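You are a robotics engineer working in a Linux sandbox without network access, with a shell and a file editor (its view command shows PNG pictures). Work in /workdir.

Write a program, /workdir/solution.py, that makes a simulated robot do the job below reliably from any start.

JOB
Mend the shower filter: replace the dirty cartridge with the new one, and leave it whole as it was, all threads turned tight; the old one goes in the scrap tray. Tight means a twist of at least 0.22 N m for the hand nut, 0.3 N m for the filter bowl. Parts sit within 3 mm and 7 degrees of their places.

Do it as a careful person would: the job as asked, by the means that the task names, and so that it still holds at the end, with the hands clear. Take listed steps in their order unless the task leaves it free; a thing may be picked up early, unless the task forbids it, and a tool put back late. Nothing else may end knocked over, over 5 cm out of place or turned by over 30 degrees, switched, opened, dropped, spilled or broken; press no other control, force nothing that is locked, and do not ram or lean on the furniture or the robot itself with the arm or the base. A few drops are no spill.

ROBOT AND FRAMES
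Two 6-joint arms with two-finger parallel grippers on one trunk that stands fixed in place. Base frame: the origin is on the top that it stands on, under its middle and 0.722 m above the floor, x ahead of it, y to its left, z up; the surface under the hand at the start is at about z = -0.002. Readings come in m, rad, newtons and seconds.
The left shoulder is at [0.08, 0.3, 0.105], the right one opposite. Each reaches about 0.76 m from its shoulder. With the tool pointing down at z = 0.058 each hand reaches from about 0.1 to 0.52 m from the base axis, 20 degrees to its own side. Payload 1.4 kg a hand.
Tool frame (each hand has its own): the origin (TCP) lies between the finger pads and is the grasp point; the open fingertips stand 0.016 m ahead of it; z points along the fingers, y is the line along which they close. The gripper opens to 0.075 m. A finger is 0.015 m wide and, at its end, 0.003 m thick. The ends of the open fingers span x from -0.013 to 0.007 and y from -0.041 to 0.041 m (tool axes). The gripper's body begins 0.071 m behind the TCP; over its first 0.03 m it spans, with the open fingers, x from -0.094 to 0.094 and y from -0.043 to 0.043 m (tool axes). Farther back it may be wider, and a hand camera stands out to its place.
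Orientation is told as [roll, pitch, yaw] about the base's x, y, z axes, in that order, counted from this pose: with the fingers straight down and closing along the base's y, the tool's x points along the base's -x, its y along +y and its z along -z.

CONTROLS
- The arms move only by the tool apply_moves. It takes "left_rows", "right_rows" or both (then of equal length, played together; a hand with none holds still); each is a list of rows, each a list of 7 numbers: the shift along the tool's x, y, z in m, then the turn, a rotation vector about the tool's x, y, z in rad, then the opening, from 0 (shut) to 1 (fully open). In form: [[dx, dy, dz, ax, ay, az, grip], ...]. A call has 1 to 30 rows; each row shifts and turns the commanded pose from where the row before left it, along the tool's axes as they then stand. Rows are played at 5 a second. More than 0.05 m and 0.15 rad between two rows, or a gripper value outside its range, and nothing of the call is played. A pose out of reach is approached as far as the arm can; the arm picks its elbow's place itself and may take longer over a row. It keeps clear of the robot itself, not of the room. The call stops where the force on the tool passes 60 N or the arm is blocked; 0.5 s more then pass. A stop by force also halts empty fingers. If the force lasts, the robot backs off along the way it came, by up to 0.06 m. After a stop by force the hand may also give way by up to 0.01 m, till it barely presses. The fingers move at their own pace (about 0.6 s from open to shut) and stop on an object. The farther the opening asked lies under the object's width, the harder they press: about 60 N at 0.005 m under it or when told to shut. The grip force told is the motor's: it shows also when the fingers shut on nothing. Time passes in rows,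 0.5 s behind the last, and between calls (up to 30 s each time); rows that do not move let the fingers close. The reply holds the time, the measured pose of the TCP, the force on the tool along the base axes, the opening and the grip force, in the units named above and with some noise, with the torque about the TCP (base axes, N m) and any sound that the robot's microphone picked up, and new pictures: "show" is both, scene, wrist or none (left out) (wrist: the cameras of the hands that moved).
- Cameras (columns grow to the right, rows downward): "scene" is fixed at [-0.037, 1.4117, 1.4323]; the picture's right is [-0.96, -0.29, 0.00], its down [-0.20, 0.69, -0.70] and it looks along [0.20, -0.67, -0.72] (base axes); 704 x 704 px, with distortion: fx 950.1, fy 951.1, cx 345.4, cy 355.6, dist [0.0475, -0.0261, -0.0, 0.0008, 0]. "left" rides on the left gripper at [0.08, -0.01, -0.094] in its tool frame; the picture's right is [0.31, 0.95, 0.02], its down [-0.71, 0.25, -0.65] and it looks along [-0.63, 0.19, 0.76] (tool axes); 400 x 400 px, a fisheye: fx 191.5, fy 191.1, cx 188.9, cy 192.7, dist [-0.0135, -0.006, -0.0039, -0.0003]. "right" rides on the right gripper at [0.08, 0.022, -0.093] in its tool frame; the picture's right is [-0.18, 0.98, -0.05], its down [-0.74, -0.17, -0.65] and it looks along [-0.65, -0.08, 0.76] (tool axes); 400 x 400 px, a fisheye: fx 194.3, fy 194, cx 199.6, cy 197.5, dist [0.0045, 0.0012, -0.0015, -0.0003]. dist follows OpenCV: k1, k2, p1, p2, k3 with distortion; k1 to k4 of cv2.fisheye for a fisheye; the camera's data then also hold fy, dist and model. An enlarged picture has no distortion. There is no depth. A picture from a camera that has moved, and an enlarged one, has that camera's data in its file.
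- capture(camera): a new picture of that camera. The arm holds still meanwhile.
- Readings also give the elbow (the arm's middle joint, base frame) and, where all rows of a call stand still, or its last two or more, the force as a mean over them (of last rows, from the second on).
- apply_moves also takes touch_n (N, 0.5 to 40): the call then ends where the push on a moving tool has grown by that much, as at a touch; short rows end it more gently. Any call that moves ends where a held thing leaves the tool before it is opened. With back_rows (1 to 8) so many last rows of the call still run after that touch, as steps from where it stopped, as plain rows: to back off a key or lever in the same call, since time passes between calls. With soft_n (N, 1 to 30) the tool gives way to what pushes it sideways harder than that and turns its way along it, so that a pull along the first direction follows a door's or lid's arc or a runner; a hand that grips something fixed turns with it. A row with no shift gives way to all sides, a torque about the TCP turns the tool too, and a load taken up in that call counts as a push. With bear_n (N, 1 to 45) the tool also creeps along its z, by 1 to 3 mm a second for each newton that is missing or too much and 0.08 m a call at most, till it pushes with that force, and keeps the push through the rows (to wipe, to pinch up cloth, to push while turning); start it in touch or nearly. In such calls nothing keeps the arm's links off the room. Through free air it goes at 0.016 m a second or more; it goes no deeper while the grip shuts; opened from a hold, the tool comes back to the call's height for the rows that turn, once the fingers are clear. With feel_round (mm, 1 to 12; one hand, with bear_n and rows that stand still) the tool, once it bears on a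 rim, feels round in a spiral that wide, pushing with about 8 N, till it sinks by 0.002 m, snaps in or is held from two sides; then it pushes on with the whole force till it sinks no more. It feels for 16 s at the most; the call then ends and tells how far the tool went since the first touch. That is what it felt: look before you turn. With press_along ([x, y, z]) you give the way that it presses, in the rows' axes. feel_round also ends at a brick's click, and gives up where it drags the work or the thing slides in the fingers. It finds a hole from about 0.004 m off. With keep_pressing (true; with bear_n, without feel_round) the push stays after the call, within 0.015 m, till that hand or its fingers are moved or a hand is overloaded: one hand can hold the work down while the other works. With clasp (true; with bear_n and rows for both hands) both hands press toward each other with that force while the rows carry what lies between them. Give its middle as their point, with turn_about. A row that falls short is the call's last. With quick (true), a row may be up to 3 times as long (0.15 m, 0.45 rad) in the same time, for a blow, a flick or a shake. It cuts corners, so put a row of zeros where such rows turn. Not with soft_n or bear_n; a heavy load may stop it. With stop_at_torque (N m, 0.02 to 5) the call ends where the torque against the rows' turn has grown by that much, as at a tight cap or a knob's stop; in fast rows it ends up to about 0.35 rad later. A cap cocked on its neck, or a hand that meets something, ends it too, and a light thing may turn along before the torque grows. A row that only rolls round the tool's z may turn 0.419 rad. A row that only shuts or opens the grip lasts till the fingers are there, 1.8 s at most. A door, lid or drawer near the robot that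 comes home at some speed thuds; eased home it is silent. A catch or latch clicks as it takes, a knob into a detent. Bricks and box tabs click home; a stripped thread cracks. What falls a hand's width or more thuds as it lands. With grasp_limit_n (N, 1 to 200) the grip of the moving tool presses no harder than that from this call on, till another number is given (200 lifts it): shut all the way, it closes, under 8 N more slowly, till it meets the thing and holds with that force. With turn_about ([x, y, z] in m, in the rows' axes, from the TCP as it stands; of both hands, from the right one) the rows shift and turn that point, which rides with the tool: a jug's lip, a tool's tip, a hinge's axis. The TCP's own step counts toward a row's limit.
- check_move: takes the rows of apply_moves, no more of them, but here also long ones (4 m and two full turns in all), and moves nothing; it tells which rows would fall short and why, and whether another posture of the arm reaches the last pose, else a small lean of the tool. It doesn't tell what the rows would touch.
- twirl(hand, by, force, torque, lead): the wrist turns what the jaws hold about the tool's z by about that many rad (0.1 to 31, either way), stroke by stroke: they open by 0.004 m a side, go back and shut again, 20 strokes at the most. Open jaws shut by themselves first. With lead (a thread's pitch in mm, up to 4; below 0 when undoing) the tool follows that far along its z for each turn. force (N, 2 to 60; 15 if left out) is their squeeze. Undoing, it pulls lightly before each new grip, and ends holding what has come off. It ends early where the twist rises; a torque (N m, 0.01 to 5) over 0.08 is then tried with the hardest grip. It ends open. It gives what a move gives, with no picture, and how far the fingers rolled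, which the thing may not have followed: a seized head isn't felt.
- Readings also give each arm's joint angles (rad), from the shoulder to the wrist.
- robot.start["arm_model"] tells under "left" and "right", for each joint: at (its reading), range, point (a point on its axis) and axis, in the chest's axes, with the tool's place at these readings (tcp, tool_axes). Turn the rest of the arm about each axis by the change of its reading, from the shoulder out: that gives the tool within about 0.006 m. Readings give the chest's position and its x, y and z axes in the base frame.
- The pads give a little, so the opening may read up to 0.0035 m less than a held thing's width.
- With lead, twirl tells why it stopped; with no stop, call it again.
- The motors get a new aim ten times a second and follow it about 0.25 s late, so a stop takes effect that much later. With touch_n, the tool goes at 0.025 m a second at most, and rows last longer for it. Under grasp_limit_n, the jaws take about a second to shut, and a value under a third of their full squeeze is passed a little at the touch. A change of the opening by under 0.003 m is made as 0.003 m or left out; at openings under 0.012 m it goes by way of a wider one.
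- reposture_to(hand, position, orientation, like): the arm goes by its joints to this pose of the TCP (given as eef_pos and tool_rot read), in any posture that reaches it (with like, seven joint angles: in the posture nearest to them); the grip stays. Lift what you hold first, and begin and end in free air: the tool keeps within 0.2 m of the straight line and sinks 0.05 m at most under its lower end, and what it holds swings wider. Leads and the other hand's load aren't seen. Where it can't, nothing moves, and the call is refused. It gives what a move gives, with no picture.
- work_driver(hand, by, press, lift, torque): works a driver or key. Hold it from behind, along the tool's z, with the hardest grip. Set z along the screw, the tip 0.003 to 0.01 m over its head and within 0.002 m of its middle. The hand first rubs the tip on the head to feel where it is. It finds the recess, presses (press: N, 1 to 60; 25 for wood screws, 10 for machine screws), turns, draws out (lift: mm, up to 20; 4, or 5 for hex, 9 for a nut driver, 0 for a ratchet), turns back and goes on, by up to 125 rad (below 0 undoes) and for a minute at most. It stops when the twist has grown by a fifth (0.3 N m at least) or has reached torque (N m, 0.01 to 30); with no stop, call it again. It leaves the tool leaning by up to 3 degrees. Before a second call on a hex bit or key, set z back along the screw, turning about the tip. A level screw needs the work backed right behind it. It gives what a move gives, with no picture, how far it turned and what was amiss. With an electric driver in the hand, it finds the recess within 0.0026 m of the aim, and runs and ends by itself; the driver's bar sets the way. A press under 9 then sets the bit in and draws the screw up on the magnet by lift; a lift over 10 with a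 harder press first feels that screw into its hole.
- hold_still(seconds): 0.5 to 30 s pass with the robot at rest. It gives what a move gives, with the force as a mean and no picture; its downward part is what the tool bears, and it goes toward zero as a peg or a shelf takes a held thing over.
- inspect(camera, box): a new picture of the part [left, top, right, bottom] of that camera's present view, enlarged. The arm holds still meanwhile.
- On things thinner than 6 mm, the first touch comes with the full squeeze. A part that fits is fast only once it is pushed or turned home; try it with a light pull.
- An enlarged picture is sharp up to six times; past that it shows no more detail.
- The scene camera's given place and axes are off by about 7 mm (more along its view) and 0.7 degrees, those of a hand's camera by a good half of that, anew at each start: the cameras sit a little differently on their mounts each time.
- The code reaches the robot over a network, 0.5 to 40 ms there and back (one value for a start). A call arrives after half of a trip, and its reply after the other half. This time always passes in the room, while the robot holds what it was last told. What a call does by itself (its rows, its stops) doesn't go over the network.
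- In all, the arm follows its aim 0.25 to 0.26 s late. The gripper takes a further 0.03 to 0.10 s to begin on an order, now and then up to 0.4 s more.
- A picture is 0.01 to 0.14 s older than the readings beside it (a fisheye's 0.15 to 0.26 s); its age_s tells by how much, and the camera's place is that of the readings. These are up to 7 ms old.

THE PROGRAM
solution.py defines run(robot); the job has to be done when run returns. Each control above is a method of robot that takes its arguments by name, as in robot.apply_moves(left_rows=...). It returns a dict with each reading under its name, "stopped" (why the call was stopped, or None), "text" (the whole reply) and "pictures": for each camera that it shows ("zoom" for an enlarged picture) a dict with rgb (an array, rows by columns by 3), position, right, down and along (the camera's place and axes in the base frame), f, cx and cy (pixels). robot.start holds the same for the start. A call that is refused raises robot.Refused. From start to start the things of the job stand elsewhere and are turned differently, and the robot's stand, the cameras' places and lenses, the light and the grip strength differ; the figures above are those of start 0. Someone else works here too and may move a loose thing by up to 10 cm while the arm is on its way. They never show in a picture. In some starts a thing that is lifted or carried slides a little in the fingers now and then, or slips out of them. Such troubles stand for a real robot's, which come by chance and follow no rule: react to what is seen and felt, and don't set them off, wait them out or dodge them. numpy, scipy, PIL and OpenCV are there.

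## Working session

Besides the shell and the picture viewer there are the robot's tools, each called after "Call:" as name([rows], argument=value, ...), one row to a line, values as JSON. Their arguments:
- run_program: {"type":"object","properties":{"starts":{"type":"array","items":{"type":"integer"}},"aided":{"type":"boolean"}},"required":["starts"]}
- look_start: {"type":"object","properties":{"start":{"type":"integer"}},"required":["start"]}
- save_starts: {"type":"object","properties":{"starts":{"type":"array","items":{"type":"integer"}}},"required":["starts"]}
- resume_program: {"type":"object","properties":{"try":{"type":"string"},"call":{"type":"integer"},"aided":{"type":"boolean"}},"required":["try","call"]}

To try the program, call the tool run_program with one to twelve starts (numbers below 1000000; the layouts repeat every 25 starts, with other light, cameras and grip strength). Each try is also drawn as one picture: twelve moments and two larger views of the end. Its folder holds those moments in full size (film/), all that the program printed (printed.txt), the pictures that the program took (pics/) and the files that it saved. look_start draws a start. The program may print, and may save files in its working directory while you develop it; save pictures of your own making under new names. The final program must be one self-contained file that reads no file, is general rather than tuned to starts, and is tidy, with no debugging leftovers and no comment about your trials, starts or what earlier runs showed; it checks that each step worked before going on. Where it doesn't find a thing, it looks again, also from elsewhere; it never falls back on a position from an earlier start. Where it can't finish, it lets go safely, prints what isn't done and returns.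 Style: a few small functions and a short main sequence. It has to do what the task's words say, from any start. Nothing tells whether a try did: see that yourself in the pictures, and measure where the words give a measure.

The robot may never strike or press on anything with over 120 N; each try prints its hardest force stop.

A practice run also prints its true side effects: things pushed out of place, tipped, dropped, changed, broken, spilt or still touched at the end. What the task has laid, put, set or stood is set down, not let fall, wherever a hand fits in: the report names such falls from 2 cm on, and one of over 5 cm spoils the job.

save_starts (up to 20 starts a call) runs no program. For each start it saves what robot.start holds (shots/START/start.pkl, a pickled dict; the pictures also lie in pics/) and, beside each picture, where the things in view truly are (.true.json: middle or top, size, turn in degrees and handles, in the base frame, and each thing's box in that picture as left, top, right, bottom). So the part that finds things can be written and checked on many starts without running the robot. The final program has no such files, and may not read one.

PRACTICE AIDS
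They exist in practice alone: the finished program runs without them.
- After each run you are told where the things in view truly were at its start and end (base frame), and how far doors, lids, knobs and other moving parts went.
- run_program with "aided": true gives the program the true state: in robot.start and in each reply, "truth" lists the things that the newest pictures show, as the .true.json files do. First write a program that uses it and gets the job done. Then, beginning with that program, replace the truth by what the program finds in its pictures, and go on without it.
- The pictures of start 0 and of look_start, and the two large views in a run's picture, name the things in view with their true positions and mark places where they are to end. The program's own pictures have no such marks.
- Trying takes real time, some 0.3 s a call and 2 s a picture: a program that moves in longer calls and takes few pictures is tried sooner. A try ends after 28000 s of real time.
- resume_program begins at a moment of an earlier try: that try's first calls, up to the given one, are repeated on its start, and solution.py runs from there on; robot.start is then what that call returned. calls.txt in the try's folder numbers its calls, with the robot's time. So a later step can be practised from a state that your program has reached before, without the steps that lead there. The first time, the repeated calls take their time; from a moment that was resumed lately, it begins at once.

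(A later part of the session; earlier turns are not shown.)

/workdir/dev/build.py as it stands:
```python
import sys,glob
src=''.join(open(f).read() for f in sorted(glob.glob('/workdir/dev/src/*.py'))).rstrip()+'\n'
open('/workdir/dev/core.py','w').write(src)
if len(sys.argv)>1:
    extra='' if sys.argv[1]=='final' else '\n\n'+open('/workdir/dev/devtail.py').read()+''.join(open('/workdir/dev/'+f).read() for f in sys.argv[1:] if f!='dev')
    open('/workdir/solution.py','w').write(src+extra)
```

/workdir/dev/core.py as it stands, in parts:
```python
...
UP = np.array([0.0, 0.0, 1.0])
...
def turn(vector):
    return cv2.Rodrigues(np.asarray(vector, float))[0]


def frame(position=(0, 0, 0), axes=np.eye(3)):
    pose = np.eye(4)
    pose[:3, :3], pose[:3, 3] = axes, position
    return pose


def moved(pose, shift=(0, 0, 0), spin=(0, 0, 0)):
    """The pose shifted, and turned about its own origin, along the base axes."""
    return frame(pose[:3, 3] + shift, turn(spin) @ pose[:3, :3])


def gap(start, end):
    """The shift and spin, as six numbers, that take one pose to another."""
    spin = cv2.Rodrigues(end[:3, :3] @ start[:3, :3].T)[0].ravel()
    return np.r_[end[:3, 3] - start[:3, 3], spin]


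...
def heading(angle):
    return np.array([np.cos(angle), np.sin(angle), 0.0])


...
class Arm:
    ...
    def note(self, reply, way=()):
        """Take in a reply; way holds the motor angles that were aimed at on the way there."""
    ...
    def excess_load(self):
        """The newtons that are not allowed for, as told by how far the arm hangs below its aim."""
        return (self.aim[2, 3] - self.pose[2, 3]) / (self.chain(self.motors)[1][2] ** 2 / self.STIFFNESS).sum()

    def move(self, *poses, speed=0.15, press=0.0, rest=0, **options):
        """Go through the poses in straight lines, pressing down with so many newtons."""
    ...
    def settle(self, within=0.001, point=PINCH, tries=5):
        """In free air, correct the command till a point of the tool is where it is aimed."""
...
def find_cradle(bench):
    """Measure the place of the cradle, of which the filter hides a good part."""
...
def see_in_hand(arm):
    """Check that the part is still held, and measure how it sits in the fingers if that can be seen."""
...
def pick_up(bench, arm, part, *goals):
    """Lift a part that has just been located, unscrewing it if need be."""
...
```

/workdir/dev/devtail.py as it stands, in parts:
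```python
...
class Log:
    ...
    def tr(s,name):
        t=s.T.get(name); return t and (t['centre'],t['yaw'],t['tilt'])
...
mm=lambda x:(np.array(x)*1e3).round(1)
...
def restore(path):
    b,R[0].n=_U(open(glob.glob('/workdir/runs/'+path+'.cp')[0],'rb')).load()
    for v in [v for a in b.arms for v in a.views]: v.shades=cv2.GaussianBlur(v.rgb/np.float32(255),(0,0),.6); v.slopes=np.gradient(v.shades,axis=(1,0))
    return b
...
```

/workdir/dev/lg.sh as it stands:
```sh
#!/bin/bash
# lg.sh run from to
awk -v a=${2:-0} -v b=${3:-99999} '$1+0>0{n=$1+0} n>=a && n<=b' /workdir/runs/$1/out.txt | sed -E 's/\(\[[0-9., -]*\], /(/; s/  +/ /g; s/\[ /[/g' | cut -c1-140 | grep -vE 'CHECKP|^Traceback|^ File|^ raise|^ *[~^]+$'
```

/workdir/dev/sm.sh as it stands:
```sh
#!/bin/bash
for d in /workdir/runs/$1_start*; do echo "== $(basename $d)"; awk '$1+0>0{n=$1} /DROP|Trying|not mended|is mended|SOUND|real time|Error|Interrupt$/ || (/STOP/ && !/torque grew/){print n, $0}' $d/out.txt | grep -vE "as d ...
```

Call:
run_program(starts=[109,112,110,119], aided=true)

```text
start 109: the program ran to its end; ended at 1295 s after 1018 calls; force stops 0; side effects: none; picture: runs/022_start109/film.png
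truly, at the start (base frame, m): new cartridge middle [0.227, -0.202, 0.024], turned -71.0 degrees; spacer disc middle [0.35, 0.233, 0.084], turned -82.0 degrees; carbon block middle [0.348, 0.231, 0.104], turned -79.0 degrees; filter bowl middle [0.349, 0.232, 0.102], turned 83.0 degrees; dirty cartridge middle [0.353, 0.234, 0.062], turned -77.0 degrees; scrap tray top [0.367, 0.062, 0.01], turned -4.0 degrees; filter head middle [0.353, 0.234, 0.07], turned -66.0 degrees; blue dish middle [0.437, -0.388, 0.004], turned 88.0 degrees; folded yellow t-shirt middle [0.539, -0.231, 0.031], turned 83.0 degrees; cedar block middle [0.515, 0.235, 0.006], turned 102.0 degrees; folded red t-shirt middle [0.529, -0.222, 0.01], turned 81.0 degrees; linen tray middle [0.532, -0.227, 0.001], turned 82.0 degrees; service board middle [0.308, 0.147, 0.004], turned -98.0 degrees; scrap tray middle [0.367, 0.062, 0.017], turned -4.0 degrees; filter leaflet middle [0.613, 0.482, 0.128], turned -96.0 degrees; teal t-shirt middle [0.548, 0.03, 0.027], its own corners (two of the hem, then the upper outer ends) [[0.626, 0.029, -0.003], [0.564, 0.02, -0.004], [0.537, 0.124, -0.004], [0.602, -0.048, -0.004]], the middle of its top edge [0.474, 0.077, 0.001], 20% lying open
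truly, at the end (base frame, m): new cartridge middle [0.227, -0.202, 0.024], turned -71.0 degrees; spacer disc middle [0.318, 0.22, 0.083], turned -48.0 degrees; carbon block middle [0.319, 0.219, 0.103], turned -49.0 degrees; filter bowl middle [0.319, 0.219, 0.101], turned 83.0 degrees; dirty cartridge middle [0.317, 0.219, 0.061], turned -43.0 degrees; scrap tray top [0.366, 0.062, 0.01], turned -4.0 degrees; blue dish middle [0.437, -0.388, 0.004], turned 88.0 degrees; filter head middle [0.317, 0.22, 0.069], turned -31.0 degrees; service board middle [0.308, 0.147, 0.004], turned -98.0 degrees

start 112: the program did not end by itself; ended at 1461 s after 982 calls; force stops 0; side effects: filter old was dropped, not set down; picture: runs/022_start112/film.png
truly, at the start (base frame, m): new cartridge middle [0.304, -0.242, 0.024], turned 19.0 degrees; spacer disc middle [0.338, 0.207, 0.081], turned -97.0 degrees; carbon block middle [0.338, 0.207, 0.101], turned -97.0 degrees; filter bowl middle [0.338, 0.207, 0.099], turned -97.0 degrees; dirty cartridge middle [0.338, 0.207, 0.057], turned -97.0 degrees; scrap tray top [0.386, 0.019, 0.009], turned 83.0 degrees; filter head middle [0.338, 0.207, 0.065], turned -97.0 degrees; folded yellow t-shirt middle [0.563, -0.258, 0.029], turned 84.0 degrees; folded red t-shirt middle [0.553, -0.25, 0.008], turned 82.0 degrees; linen tray middle [0.557, -0.255, -0.001], turned 83.0 degrees; service board middle [0.328, 0.128, 0.002], turned -97.0 degrees; blue dish middle [0.517, -0.436, 0.002], turned 91.0 degrees; filter leaflet middle [0.619, 0.464, 0.126], turned -97.0 degrees; cedar block middle [0.639, 0.194, 0.011], turned -59.0 degrees; scrap tray middle [0.386, 0.019, 0.017], turned 83.0 degrees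; teal t-shirt middle [0.567, 0.003, 0.025], its own corners (two of the hem, then the upper outer ends) [[0.645, 0.003, -0.005], [0.584, -0.007, -0.006], [0.555, 0.096, -0.006], [0.623, -0.074, -0.006]], the middle of its top edge [0.493, 0.048, -0.001], 20% lying open
truly, at the end (base frame, m): new cartridge middle [0.304, -0.242, 0.024], turned 19.0 degrees; spacer disc middle [0.29, 0.435, 0.009], turned -65.0 degrees; carbon block middle [0.375, 0.33, 0.021], turned -46.0 degrees; hand nut middle [0.302, 0.356, 0.011], turned -54.0 degrees; filter bowl middle [0.453, 0.478, 0.065], turned -22.0 degrees; dirty cartridge middle [0.37, -0.091, 0.026], turned 161.0 degrees; scrap tray top [0.387, 0.019, 0.009], turned 84.0 degrees; filter head middle [0.337, 0.207, 0.065], turned -96.0 degrees; blue dish middle [0.517, -0.436, 0.002], turned 91.0 degrees; service board middle [0.328, 0.128, 0.002], turned -97.0 degrees

start 110: the program ran to its end; ended at 3184 s after 1813 calls; force stops 0; side effects: none; picture: runs/022_start110/film.png
truly, at the start (base frame, m): new cartridge middle [0.385, -0.506, 0.026], turned -147.0 degrees; spacer disc middle [0.282, -0.11, 0.08], turned -76.0 degrees; carbon block middle [0.282, -0.11, 0.1], turned -76.0 degrees; filter bowl middle [0.282, -0.11, 0.098], turned -76.0 degrees; dirty cartridge middle [0.282, -0.11, 0.058], turned -76.0 degrees; scrap tray top [0.363, -0.35, 0.012], turned 79.0 degrees; scrap tray middle [0.363, -0.35, 0.02], turned 79.0 degrees; filter leaflet middle [0.458, 0.229, 0.129], turned -74.0 degrees; service board middle [0.3, -0.184, 0.006], turned -76.0 degrees; teal t-shirt middle [0.568, -0.215, 0.029], its own corners (two of the hem, then the upper outer ends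) [[0.641, -0.187, -0.002], [0.587, -0.218, -0.002], [0.524, -0.132, -0.002], [0.648, -0.267, -0.002]], the middle of its top edge [0.482, -0.199, 0.003], 20% lying open; filter head middle [0.282, -0.11, 0.066], turned -76.0 degrees; cedar block middle [0.475, -0.068, 0.008], turned 96.0 degrees; folded yellow t-shirt middle [0.634, -0.474, 0.048], turned 116.0 degrees; folded red t-shirt middle [0.649, -0.462, 0.023], turned 109.0 degrees; linen tray middle [0.65, -0.459, 0.003], turned 104.0 degrees
truly, at the end (base frame, m): new cartridge middle [0.282, -0.111, 0.058], turned -171.0 degrees; spacer disc middle [0.281, -0.11, 0.08], turned -111.0 degrees; carbon block middle [0.514, -0.263, 0.02], turned 139.0 degrees; hand nut middle [0.272, -0.243, 0.014], turned -43.0 degrees; filter bowl middle [0.234, 0.098, 0.065], turned 37.0 degrees; dirty cartridge middle [0.357, -0.351, 0.03], turned -136.0 degrees; scrap tray top [0.362, -0.351, 0.012], turned 78.0 degrees; scrap tray middle [0.362, -0.351, 0.02], turned 78.0 degrees; service board middle [0.3, -0.183, 0.006], turned -76.0 degrees; filter leaflet middle [0.458, 0.229, 0.129], turned -74.0 degrees; filter head middle [0.281, -0.11, 0.066], turned -75.0 degrees

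start 119: the program ran to its end; ended at 1473 s after 887 calls; force stops 0; side effects: none; picture: runs/022_start119/film.png
truly, at the start (base frame, m): new cartridge middle [0.238, -0.158, 0.03], turned 60.0 degrees; spacer disc middle [0.273, 0.208, 0.086], turned -91.0 degrees; carbon block middle [0.273, 0.208, 0.106], turned -91.0 degrees; hand nut middle [0.273, 0.208, 0.13], turned 3.0 degrees; filter bowl middle [0.273, 0.208, 0.105], turned 95.0 degrees; dirty cartridge middle [0.273, 0.208, 0.063], turned -91.0 degrees; scrap tray top [0.312, 0.061, 0.015], turned 103.0 degrees; filter head middle [0.273, 0.208, 0.071], turned -91.0 degrees; folded yellow t-shirt middle [0.547, -0.23, 0.035], turned 90.0 degrees; service board middle [0.272, 0.13, 0.008], turned -91.0 degrees; folded red t-shirt middle [0.536, -0.222, 0.014], turned 88.0 degrees; linen tray middle [0.54, -0.226, 0.005], turned 89.0 degrees; scrap tray middle [0.312, 0.061, 0.022], turned 103.0 degrees; cedar block middle [0.558, 0.212, 0.01], turned 86.0 degrees; blue dish middle [0.561, -0.412, 0.009], turned 90.0 degrees; teal t-shirt middle [0.523, 0.031, 0.031], its own corners (two of the hem, then the upper outer ends) [[0.601, 0.04, 0.001], [0.541, 0.024, 0.001], [0.501, 0.123, 0.0], [0.587, -0.039, 0.0]], the middle of its top edge [0.444, 0.068, 0.005], 20% lying open
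truly, at the end (base frame, m): new cartridge middle [0.237, -0.157, 0.03], turned 60.0 degrees; spacer disc middle [0.271, 0.21, 0.086], turned -91.0 degrees; carbon block middle [0.271, 0.21, 0.106], turned -91.0 degrees; filter bowl middle [0.274, 0.459, 0.071], turned -86.0 degrees; dirty cartridge middle [0.272, 0.211, 0.063], turned -91.0 degrees; scrap tray top [0.312, 0.062, 0.015], turned 103.0 degrees; filter leaflet middle [0.492, 0.43, 0.145], turned -56.0 degrees; filter head middle [0.272, 0.21, 0.071], turned -91.0 degrees; service board middle [0.272, 0.13, 0.008], turned -91.0 degrees
```

```bash
cd /workdir/dev; sed -i 's#/Trying|not mended#/DROP|Trying|not mended#; s#| sed -E#| grep -vE "as dropped|thud" | sed -E#' sm.sh; ./sm.sh 022
```

```text
== 022_start109
311 Trying again, as the filter does not go on.
533 Trying again, as the filter does not go on.
756 Trying again, as the filter does not go on.
982 Trying again, as the filter does not go on.
1017 The filter is not mended: the filter could not be put where it belongs.
1017 real time 2819 cpu 126 sim 1295.2
== 022_start110
551 551 DROP hand nut [ 282.4 -208.9 140.7] 5 7
709 709 DROP carbon block [ 380.9 -204. 156.1] 7 7
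779 779 DROP spacer disc [224.2 -53.9 155.1] 5 7
849 849 DROP dirty cartridge [ 349. -238.7 139.5] 7 12
943 943 DROP new cartridge [ 362.5 -420. 135.7] 4 17
1127 1127 DROP spacer disc [261. -87.8 154.2] 9 12
1362 1362 DROP carbon block [ 313.4 -143.7 154.1] 13 18
1515 Trying again, as the carbon block is not to be seen.
1661 Trying again, as the carbon block is not to be seen.
1811 Trying again, as the carbon block is not to be seen.
1811 The filter is not mended: the carbon block could not be put where it belongs.
1811 real time 3522 cpu 359 sim 3184.0
== 022_start112
439 439 DROP hand nut [336.4 237.1 155.7] 2 7
545 STOP call 547 stopped in row 1 (left hand): the arm was blocked (forearm on something outside)
545 Trying again, as the left arm was stopped in row 1 (left hand): the arm was blocked (forearm on something outside)
614 614 DROP carbon block [340.5 225.8 154. ] 2 10
778 778 DROP spacer disc [311.5 402. 154.9] 9 11
849 849 DROP dirty cartridge [385.6 36.7 160.7] 10 11
963 Trying again, as the dirty cartridge lies where it cannot be gripped.
972 Trying again, as the dirty cartridge lies where it cannot be gripped.
981 Trying again, as the dirty cartridge lies where it cannot be gripped.
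981 The filter is not mended: the dirty cartridge could not be put where it belongs.
== 022_start119
446 446 DROP hand nut [285.8 266.5 155. ] 4 8
596 Trying again, as the hand nut is not to be seen.
741 Trying again, as the hand nut is not to be seen.
886 Trying again, as the hand nut is not to be seen.
886 The filter is not mended: the hand nut could not be put where it belongs.
886 real time 1879 cpu 193 sim 1473.5
```

```bash
cd /workdir/dev; ./lg.sh 022_start109 125 460 | grep -E "slip_on|best9|best10|sinks_in" | sed -E 's/ w [0-9.]+//; s/slip_on sw//' | head -42; cat ../runs/022_start112/printed.txt | tail -5
```

```text
131 fit best10 filter 0.46 at [346.2 226.2 87.5] d [-0.9 0.2 5.5] tilt [4.2 -5.1 20. ] s1.000 err [-6.8 -7.8 17.5] 8
140 fit best10 filter 0.52 at [346.3 226.5 89.2] d [0.1 0.3 1.6] tilt [4.7 -6. 20.8] s0.992 err [-6.7 -7.5 19.2] 8
149 fit best9 cradle 0.48 at [313. 215.8 9.4] d [1.5 1. 1.7] tilt [-0.1 1.2 -8.4] s0.992
160 t272 > slip_on left [0.313 0.216 0.018]
167 -0.50 z 158.0 lag [0.9 -0.6 -6.6 2.4] Tz 0.0 (-97.0, 0) foot [0.9 -0.2 0.6]
169 sinks_in sw-0.50 z 158.2 lag [1.3 -0.9 -6.8 7. ] Tz -0.05 (-97.0, 0)
178 -0.50 z 158.3 lag [0.7 -0.9 -6.9 0.8] Tz -0.02 (-96.0, 0) foot [0.6 1.5 0.9]
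180 sinks_in sw-0.50 z 158.2 lag [0.3 -1.5 -6.8 9.7] Tz -0.07 (-95.0, 0)
189 -0.50 z 158.2 lag [0.5 -0.7 -6.8 -0.3] Tz 0.01 (-95.0, 0) foot [0.7 -0.4 0.8]
191 sinks_in sw-0.50 z 158.1 lag [1.4 -1.7 -6.7 8.1] Tz -0.05 (-93.0, 0)
200 -0.50 z 158.3 lag [0.6 -1.4 -6.8 -3.9] Tz -0.01 (-92.0, 0) foot [0.7 1.7 0.8]
202 sinks_in sw-0.50 z 158.2 lag [1.1 -1.9 -6.8 3.1] Tz -0.07 (-92.0, 0)
211 -0.50 z 158.3 lag [2.1 -0.9 -6.8 0.3] Tz -0.02 (-92.0, 0) foot [-3.3 -0.8 0.8]
213 sinks_in sw-0.50 z 158.2 lag [2.5 -1.9 -6.8 6.1] Tz -0.11 (-90.0, 0)
222 -0.50 z 158.2 lag [1.5 -0.2 -6.7 -0.6] Tz -0.01 (-90.0, 0) foot [1.6 -1.4 0.7]
224 sinks_in sw-0.50 z 157.9 lag [1.6 -0.8 -6.5 12.8] Tz -0.07 (-90.0, 0)
233 -0.51 z 158.0 lag [1.9 -1.7 -6.5 -2.5] Tz -0.02 (-89.0, 0) foot [-0.5 2.5 0.5]
235 sinks_in sw-0.51 z 158.0 lag [2.7 -2.4 -6.6 5.6] Tz -0.08 (-88.0, 0)
241 -0.50 z 158.2 lag [2. 0.2 -6.7 2.6] Tz -0.02 (-88.0, 0) foot [-1.2 -2.1 0.7]
243 sinks_in sw-0.50 z 158.1 lag [2.2 -1.4 -6.7 12.1] Tz 0.0 (-88.0, 0)
252 -0.51 z 158.5 lag [0.9 -0.4 -7.1 1. ] Tz 0.03 (-87.0, 0) foot [3.5 0.1 1.1]
254 sinks_in sw-0.51 z 158.1 lag [1.2 -0.9 -6.7 9. ] Tz -0.07 (-89.0, 0)
263 -0.50 z 158.2 lag [2.2 -2. -6.7 -5.7] Tz -0.02 (-88.0, 0) foot [-3.2 2.6 0.7]
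265 sinks_in sw-0.50 z 158.1 lag [1.7 -2.3 -6.5 5.1] Tz -0.05 (-88.0, 0)
274 -0.50 z 158.2 lag [1. -0.9 -6.7 0.3] Tz -0.02 (-87.0, 0) foot [1.7 -2.3 0.7]
276 sinks_in sw-0.50 z 158.1 lag [1.6 -1.6 -6.6 10.8] Tz -0.07 (-87.0, 0)
285 -0.51 z 158.2 lag [0.4 -1.6 -6.7 -2.8] Tz 0.05 (-86.0, 0) foot [2. 2.3 0.7]
287 sinks_in sw-0.51 z 158.1 lag [0.6 -2.2 -6.6 5. ] Tz -0.05 (-85.0, 0)
296 -0.49 z 158.1 lag [0.2 -1.5 -6.5 -0.8] Tz 0.02 (-85.0, 0) foot [-1. -0.6 0.5]
298 sinks_in sw-0.49 z 158.3 lag [1.1 -2.1 -6.6 6.1] Tz -0.08 (-85.0, 0)
307 -0.50 z 158.1 lag [0.1 -0.8 -6.5 -1.3] Tz 0.04 (-84.0, 0) foot [2.1 -1.3 0.5]
309 sinks_in sw-0.50 z 158.4 lag [0.7 -1.6 -6.8 5.3] Tz -0.06 (-84.0, 0)
350 fit best10 filter 0.47 at [310.4 215. 82.9] d [3.5 -1.3 0.9] tilt [-0.3 0.2 30.7] s0.998 err [-3.6 -7. 17.9] 1
359 fit best10 filter 0.52 at [310.4 215.8 83.8] d [0.1 0.8 1. ] tilt [0.2 -0. 32.7] s0.994 err [-3.6 -6.2 18.8] 1
368 fit best9 cradle 0.41 at [313. 216.2 10.1] d [1.5 1.8 2.4] tilt [-0.1 1. -8.2] s0.994
380 t512 > slip_on left [0.313 0.216 0.018]
386 -0.75 z 158.1 lag [0.9 -0.6 -5.3 2.1] Tz -0.03 (-97.0, 0) foot [0.5 0.3 -0.7]
388 sinks_in sw-0.75 z 158.0 lag [2. -0.9 -5.3 0.9] Tz -0.08 (-97.0, 0)
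397 -0.75 z 158.0 lag [0.1 -1.1 -5.4 1.1] Tz 0.01 (-97.0, 1) foot [2.2 1.2 -0.6]
399 sinks_in sw-0.75 z 158.0 lag [0.5 -1.5 -5.4 5. ] Tz -0.02 (-96.0, 1)
408 -0.76 z 158.2 lag [0.9 -0.9 -5.5 -1.4] Tz 0.05 (-96.0, 0) foot [-0.8 -0.3 -0.5]
410 sinks_in sw-0.76 z 158.0 lag [1.4 -1. -5.3 -2.5] Tz -0.06 (-95.0, 0)
```

View /workdir/runs/022_start119/film.png

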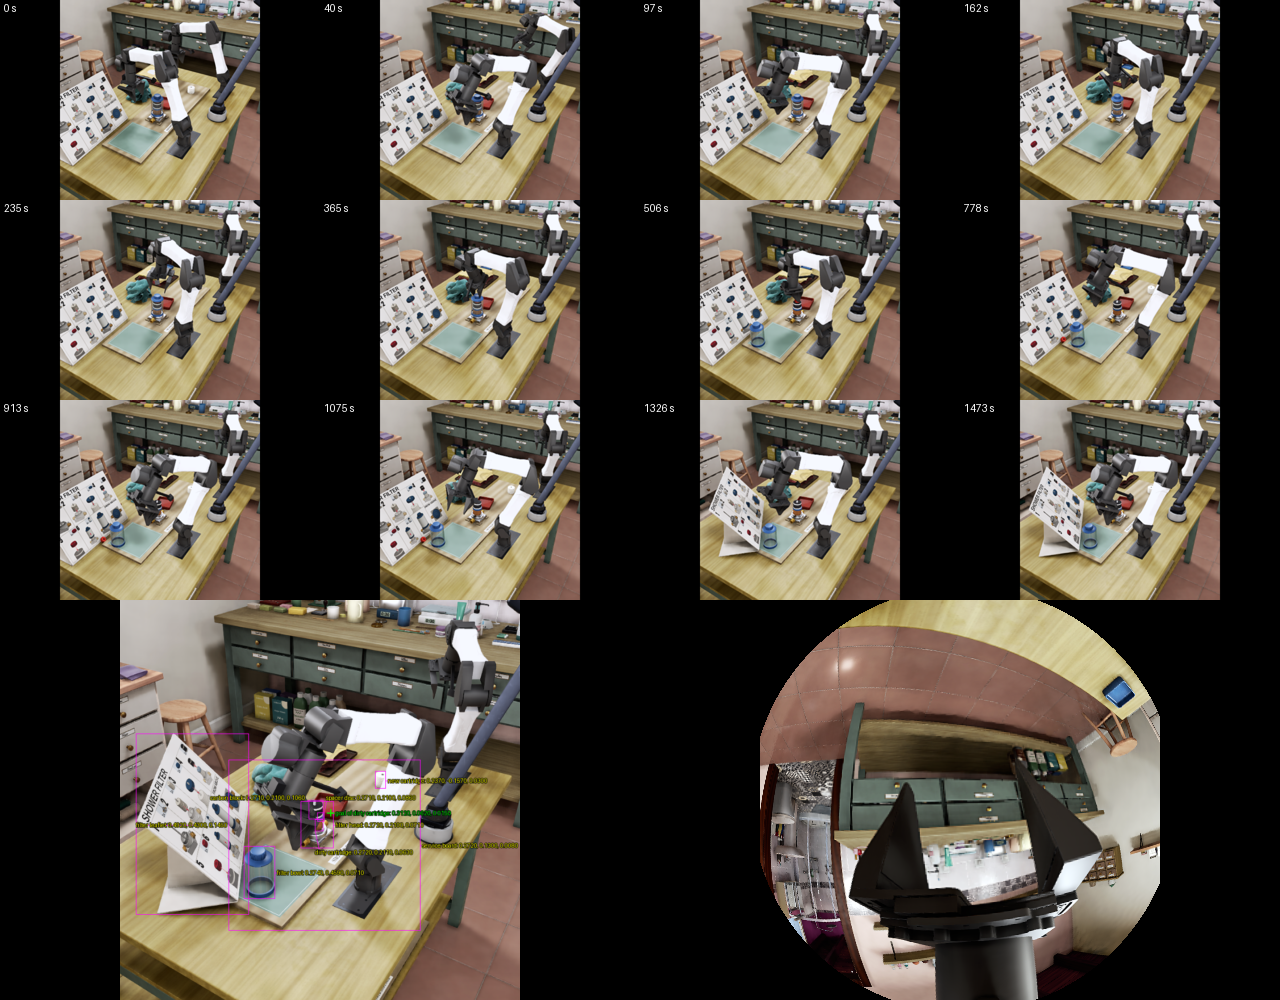

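```bash
cd /workdir/dev; ./lg.sh 022_start119 446 900 | grep -E "LIKELY" | cut -c1-200; grep LIKELY ../runs/022_start11{0,2}/out.txt | cut -d: -f2 | sed -E 's/  +/ /g; s/, /,/g' | cut -c1-150
cat > e12.py <<'EOF'
def fresh(robot,path):
    bench=restore(path)
    for arm in bench.arms:
        arm.note(robot.start); arm.command,arm.aim,arm.lead=arm.read_pose,arm.pose,np.zeros(6)
    return bench
@dev
def run(robot):
    bench=restore('022_start109/seat_filter'); arm,whole=bench.worker,bench.filter
    find_cradle(bench)
    goals = [bench.cradle.pose @ frame(axes=turn(UP * quarter * np.pi / 2)) for quarter in range(4)]
    goal = min(goals, key=lambda pose: norm(gap(pose, whole.pose)))
    pick_up(bench, arm, whole, goal[:3, 3]); whole.weight += arm.excess_load(); print('weight',whole.weight)
    for dx,dy,yaw,Rm in TESTS:
        arm.move(moved(arm.aim,UP*.008),speed=.03)
        place=moved(goal,(dx*1e-3,dy*1e-3,0),UP*np.radians(yaw))
        for h in (.018,.013):
            arm.move(moved(place,UP*h)@inv(arm.grasp),speed=.04,rest=1)
            if h>.015: see_in_hand(arm)
        arm.settle(.0005,arm.grasp[:3,3],4)
        st=lambda:mm(gap(goal,whole.pose)[:3]).tolist()
        o=[st()]; base=moved(place,UP*.0065)@inv(arm.grasp); arm.move(base,speed=.015); o.append(st())
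        N=48; poses=[moved(base,heading(k*2*np.pi/12)*Rm*1e-3*np.sin(np.pi*k/N)-UP*.002*k/N) for k in range(1,N+1)]
        arm.move(*poses[:24]); o.append(st()); arm.move(*poses[24:]); o.append(st())
        arm.move(moved(place,UP*.001)@inv(arm.grasp),speed=.015); see_in_hand(arm)
        print('RES',dx,dy,yaw,Rm,*o,st(),'yaw',np.degrees(gap(goal,whole.pose)[5]).round(1),R[0].tr('filter head')[1:],'IN' if st()[2]<4 else '')
TESTS=[(0,0,0,8),(0,0,-1,8),(0,0,0,15),(0,0,-1,15),(2,2,-.5,15),(-2,2,-.5,15),(-2,-2,-.5,15),(2,-2,-.5,15),(2,2,-.5,25),(-2,2,-.5,25),(-2,-2,-.5,25),(2,-2,-.5,25)]
EOF
python3 build.py e12.py
```

```text
539 LIKELY hand nut (-53.0, 41) [[300, 0], [372, 20], [280, 160], [468, -136], [448, 120], [532, 212]]
684 LIKELY hand nut (-56.0, 44) [[300, 0], [368, 16], [280, 160], [468, -136], [460, -304], [532, 212]]
829 LIKELY hand nut (-115.0, 172) [[300, 0], [372, 20], [280, 160], [468, -136], [460, -304], [448, 120]]
81 LIKELY filter None [[280,-108],[456,-140],[440,-244],[376,92],[436,-36]]
102 LIKELY mat None [[240,64],[360,-212],[536,-232]]
103 LIKELY scrap tray ([0.363,-0.35,0.02],79.0,0) [[360,-348],[452,-56],[536,-412],[264,-68],[156,268],[336,160]]
112 LIKELY new cartridge ([0.385,-0.506,0.026],-147.0,0) [[396,-516],[184,-112],[172,-12],[200,-180],[424,-32],[152,124]]
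246 LIKELY new cartridge ([0.327,-0.489,0.026],-148.0,0) [[332,-496],[180,-104],[172,-12],[424,-32],[240,28],[504,-108]]
679 LIKELY hand nut ([0.272,-0.243,0.014],-43.0,0) [[272,-244],[444,-84],[412,-316],[268,-76],[468,-140],[536,-408]]
1035 LIKELY new cartridge ([0.336,-0.508,0.026],106.0,180) [[344,-516],[180,-100],[200,-180],[160,8],[152,120],[304,-120]]
1228 LIKELY spacer disc ([0.168,-0.01,0.012],-103.0,0) [[172,-12],[272,148],[492,-204],[536,-284],[232,68],[276,4]]
1454 LIKELY carbon block ([0.514,-0.263,0.02],139.0,99) [[456,-168],[536,-532],[196,128],[504,-400],[268,140],[492,-124]]
1602 LIKELY carbon block ([0.514,-0.263,0.02],139.0,99) [[456,-168],[536,-532],[192,128],[244,-64],[504,-400],[272,140]]
1750 LIKELY carbon block ([0.514,-0.263,0.02],139.0,99) [[456,-168],[536,-532],[196,128],[504,-400],[272,140],[488,-124]]
81 LIKELY filter None [[336,212],[448,72],[436,-88],[388,-68]]
99 LIKELY mat None [[352,416],[536,-44],[536,-424],[536,152]]
100 LIKELY scrap tray ([0.386,0.019,0.017],83.0,0) [[380,4],[440,-148],[436,-276],[212,-640],[432,-640],[116,112]]
109 LIKELY new cartridge ([0.304,-0.242,0.024],19.0,0) [[312,-244],[232,120],[240,220],[500,332],[536,152],[260,-136]]
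532 LIKELY hand nut ([0.323,0.301,0.018],-4.0,90) [[320,304],[424,-32],[328,148],[472,-176],[464,-144],[448,-284]]
707 LIKELY carbon block ([0.392,0.393,0.021],63.0,180) [[380,244],[384,388],[428,-172],[460,488],[428,-128],[416,-236]]
943 LIKELY dirty cartridge ([0.37,-0.091,0.026],161.0,90) [[324,140],[360,-108],[332,264],[352,84],[468,428],[460,-184]]
```

Call:
resume_program(try="022_start109", call=121, aided=true)

```text
start 109: the program ran to its end; ended at 464 s after 174 calls; force stops 0; side effects: filter bowl is still touched; picture: runs/023_start109/film.png
truly, at the start (base frame, m): new cartridge middle [0.227, -0.202, 0.024], turned -71.0 degrees; spacer disc middle [0.35, 0.233, 0.084], turned -82.0 degrees; carbon block middle [0.348, 0.231, 0.104], turned -79.0 degrees; filter bowl middle [0.349, 0.232, 0.102], turned 83.0 degrees; dirty cartridge middle [0.353, 0.234, 0.062], turned -77.0 degrees; scrap tray top [0.367, 0.062, 0.01], turned -4.0 degrees; filter head middle [0.353, 0.234, 0.07], turned -66.0 degrees; blue dish middle [0.437, -0.388, 0.004], turned 88.0 degrees; folded yellow t-shirt middle [0.539, -0.231, 0.031], turned 83.0 degrees; cedar block middle [0.515, 0.235, 0.006], turned 102.0 degrees; folded red t-shirt middle [0.529, -0.222, 0.01], turned 81.0 degrees; linen tray middle [0.532, -0.227, 0.001], turned 82.0 degrees; service board middle [0.308, 0.147, 0.004], turned -98.0 degrees; scrap tray middle [0.367, 0.062, 0.017], turned -4.0 degrees; filter leaflet middle [0.613, 0.482, 0.128], turned -96.0 degrees; teal t-shirt middle [0.548, 0.03, 0.027], its own corners (two of the hem, then the upper outer ends) [[0.626, 0.029, -0.003], [0.564, 0.02, -0.004], [0.537, 0.124, -0.004], [0.602, -0.048,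 -0.004]], the middle of its top edge [0.474, 0.077, 0.001], 20% lying open
truly, at the end (base frame, m): new cartridge middle [0.223, -0.211, 0.024], turned -71.0 degrees; spacer disc middle [0.318, 0.224, 0.085], turned -141.0 degrees; carbon block middle [0.318, 0.224, 0.104], turned -138.0 degrees; filter bowl middle [0.319, 0.224, 0.103], turned 49.0 degrees; dirty cartridge middle [0.318, 0.224, 0.063], turned -137.0 degrees; scrap tray top [0.359, 0.054, 0.01], turned -3.0 degrees; filter head middle [0.319, 0.224, 0.07], turned -126.0 degrees; service board middle [0.3, 0.139, 0.004], turned -97.0 degrees; scrap tray middle [0.359, 0.054, 0.017], turned -3.0 degrees; cedar block middle [0.515, 0.235, 0.006], turned 102.0 degrees; teal t-shirt middle [0.548, 0.03, 0.027], its own corners (two of the hem, then the upper outer ends) [[0.626, 0.029, -0.003], [0.564, 0.02, -0.004], [0.537, 0.124, -0.004], [0.602, -0.048, -0.004]], the middle of its top edge [0.474, 0.077, 0.001], 20% lying open; blue dish middle [0.437, -0.388, 0.004], turned 88.0 degrees; filter leaflet middle [0.613, 0.482, 0.128], turned -96.0 degrees
```

```bash
cd /workdir/dev; grep CHECKPOINT ../runs/022_start109/out.txt; grep -E "RES|weight|Error|Failed" ../runs/023*/out.txt | sed 's/, /,/g'
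```

```text
CHECKPOINT seat_filter call 121
weight 10.784257719222703
RES 0 0 0 8 [-1.1,1.8,13.5] [0.8,1.3,8.3] [2.2,2.1,6.5] [1.7,2.4,5.3] [1.5,2.5,2.7] yaw -0.3 (-98.0,0) IN
RES 0 0 -1 8 [-0.2,0.7,12.5] [0.6,0.4,7.6] [2.1,1.3,5.9] [0.9,2.7,4.9] [1.8,2.2,2.9] yaw -0.2 (-98.0,0) IN
RES 0 0 0 15 [-0.2,0.1,13.6] [1.2,-0.4,9.3] [2.7,2.5,5.9] [2.5,3.4,4.9] [2.5,3.2,2.6] yaw -0.0 (-98.0,0) IN
RES 0 0 -1 15 [-0.1,1.9,12.9] [0.6,1.7,6.7] [2.3,2.3,5.3] [1.4,3.3,5.0] [1.4,3.3,2.6] yaw -0.0 (-98.0,0) IN
RES 2 2 -0.5 15 [0.7,1.2,12.2] [1.8,1.1,6.3] [3.2,2.8,6.0] [2.4,1.9,4.4] [1.7,1.9,4.2] yaw -0.3 (-98.0,1) 
RES -2 2 -0.5 15 [-1.4,4.0,13.5] [-1.6,4.3,9.0] [2.5,2.9,8.5] [-2.7,8.6,9.4] [-2.6,8.5,9.3] yaw -1.2 (-99.0,1) 
RES -2 -2 -0.5 15 [-1.9,-0.8,11.9] [-0.4,-1.3,9.0] [10.2,0.7,9.0] [0.6,1.5,4.3] [0.4,1.5,2.8] yaw -0.4 (-98.0,1) IN
RES 2 -2 -0.5 15 [1.8,-0.5,12.3] [3.3,-1.5,9.2] [2.5,2.3,5.1] [1.2,1.5,4.4] [2.0,1.4,2.8] yaw -0.3 (-98.0,1) IN
RES 2 2 -0.5 25 [1.9,2.8,13.3] [2.9,2.1,9.1] [2.9,3.2,7.7] [2.4,5.5,5.2] [2.9,5.1,2.9] yaw -0.2 (-98.0,0) IN
RES -2 2 -0.5 25 [-1.3,2.8,12.9] [-1.0,3.3,9.0] [14.0,7.1,10.1] [7.7,10.8,8.2] [8.7,10.1,7.9] yaw -0.4 (-121.0,2) 
RES -2 -2 -0.5 25 [-1.4,-1.4,13.6] [-1.1,-1.6,9.5] [20.9,-2.5,8.9] [6.3,-2.0,8.7] [7.5,-2.6,8.4] yaw -0.2 (-124.0,2) 
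RES 2 -2 -0.5 25 [1.5,-0.5,12.7] [4.0,-1.7,9.4] [11.5,5.6,9.9] [1.8,4.6,8.9] [2.3,4.4,8.8] yaw -0.6 (-126.0,1) 
```

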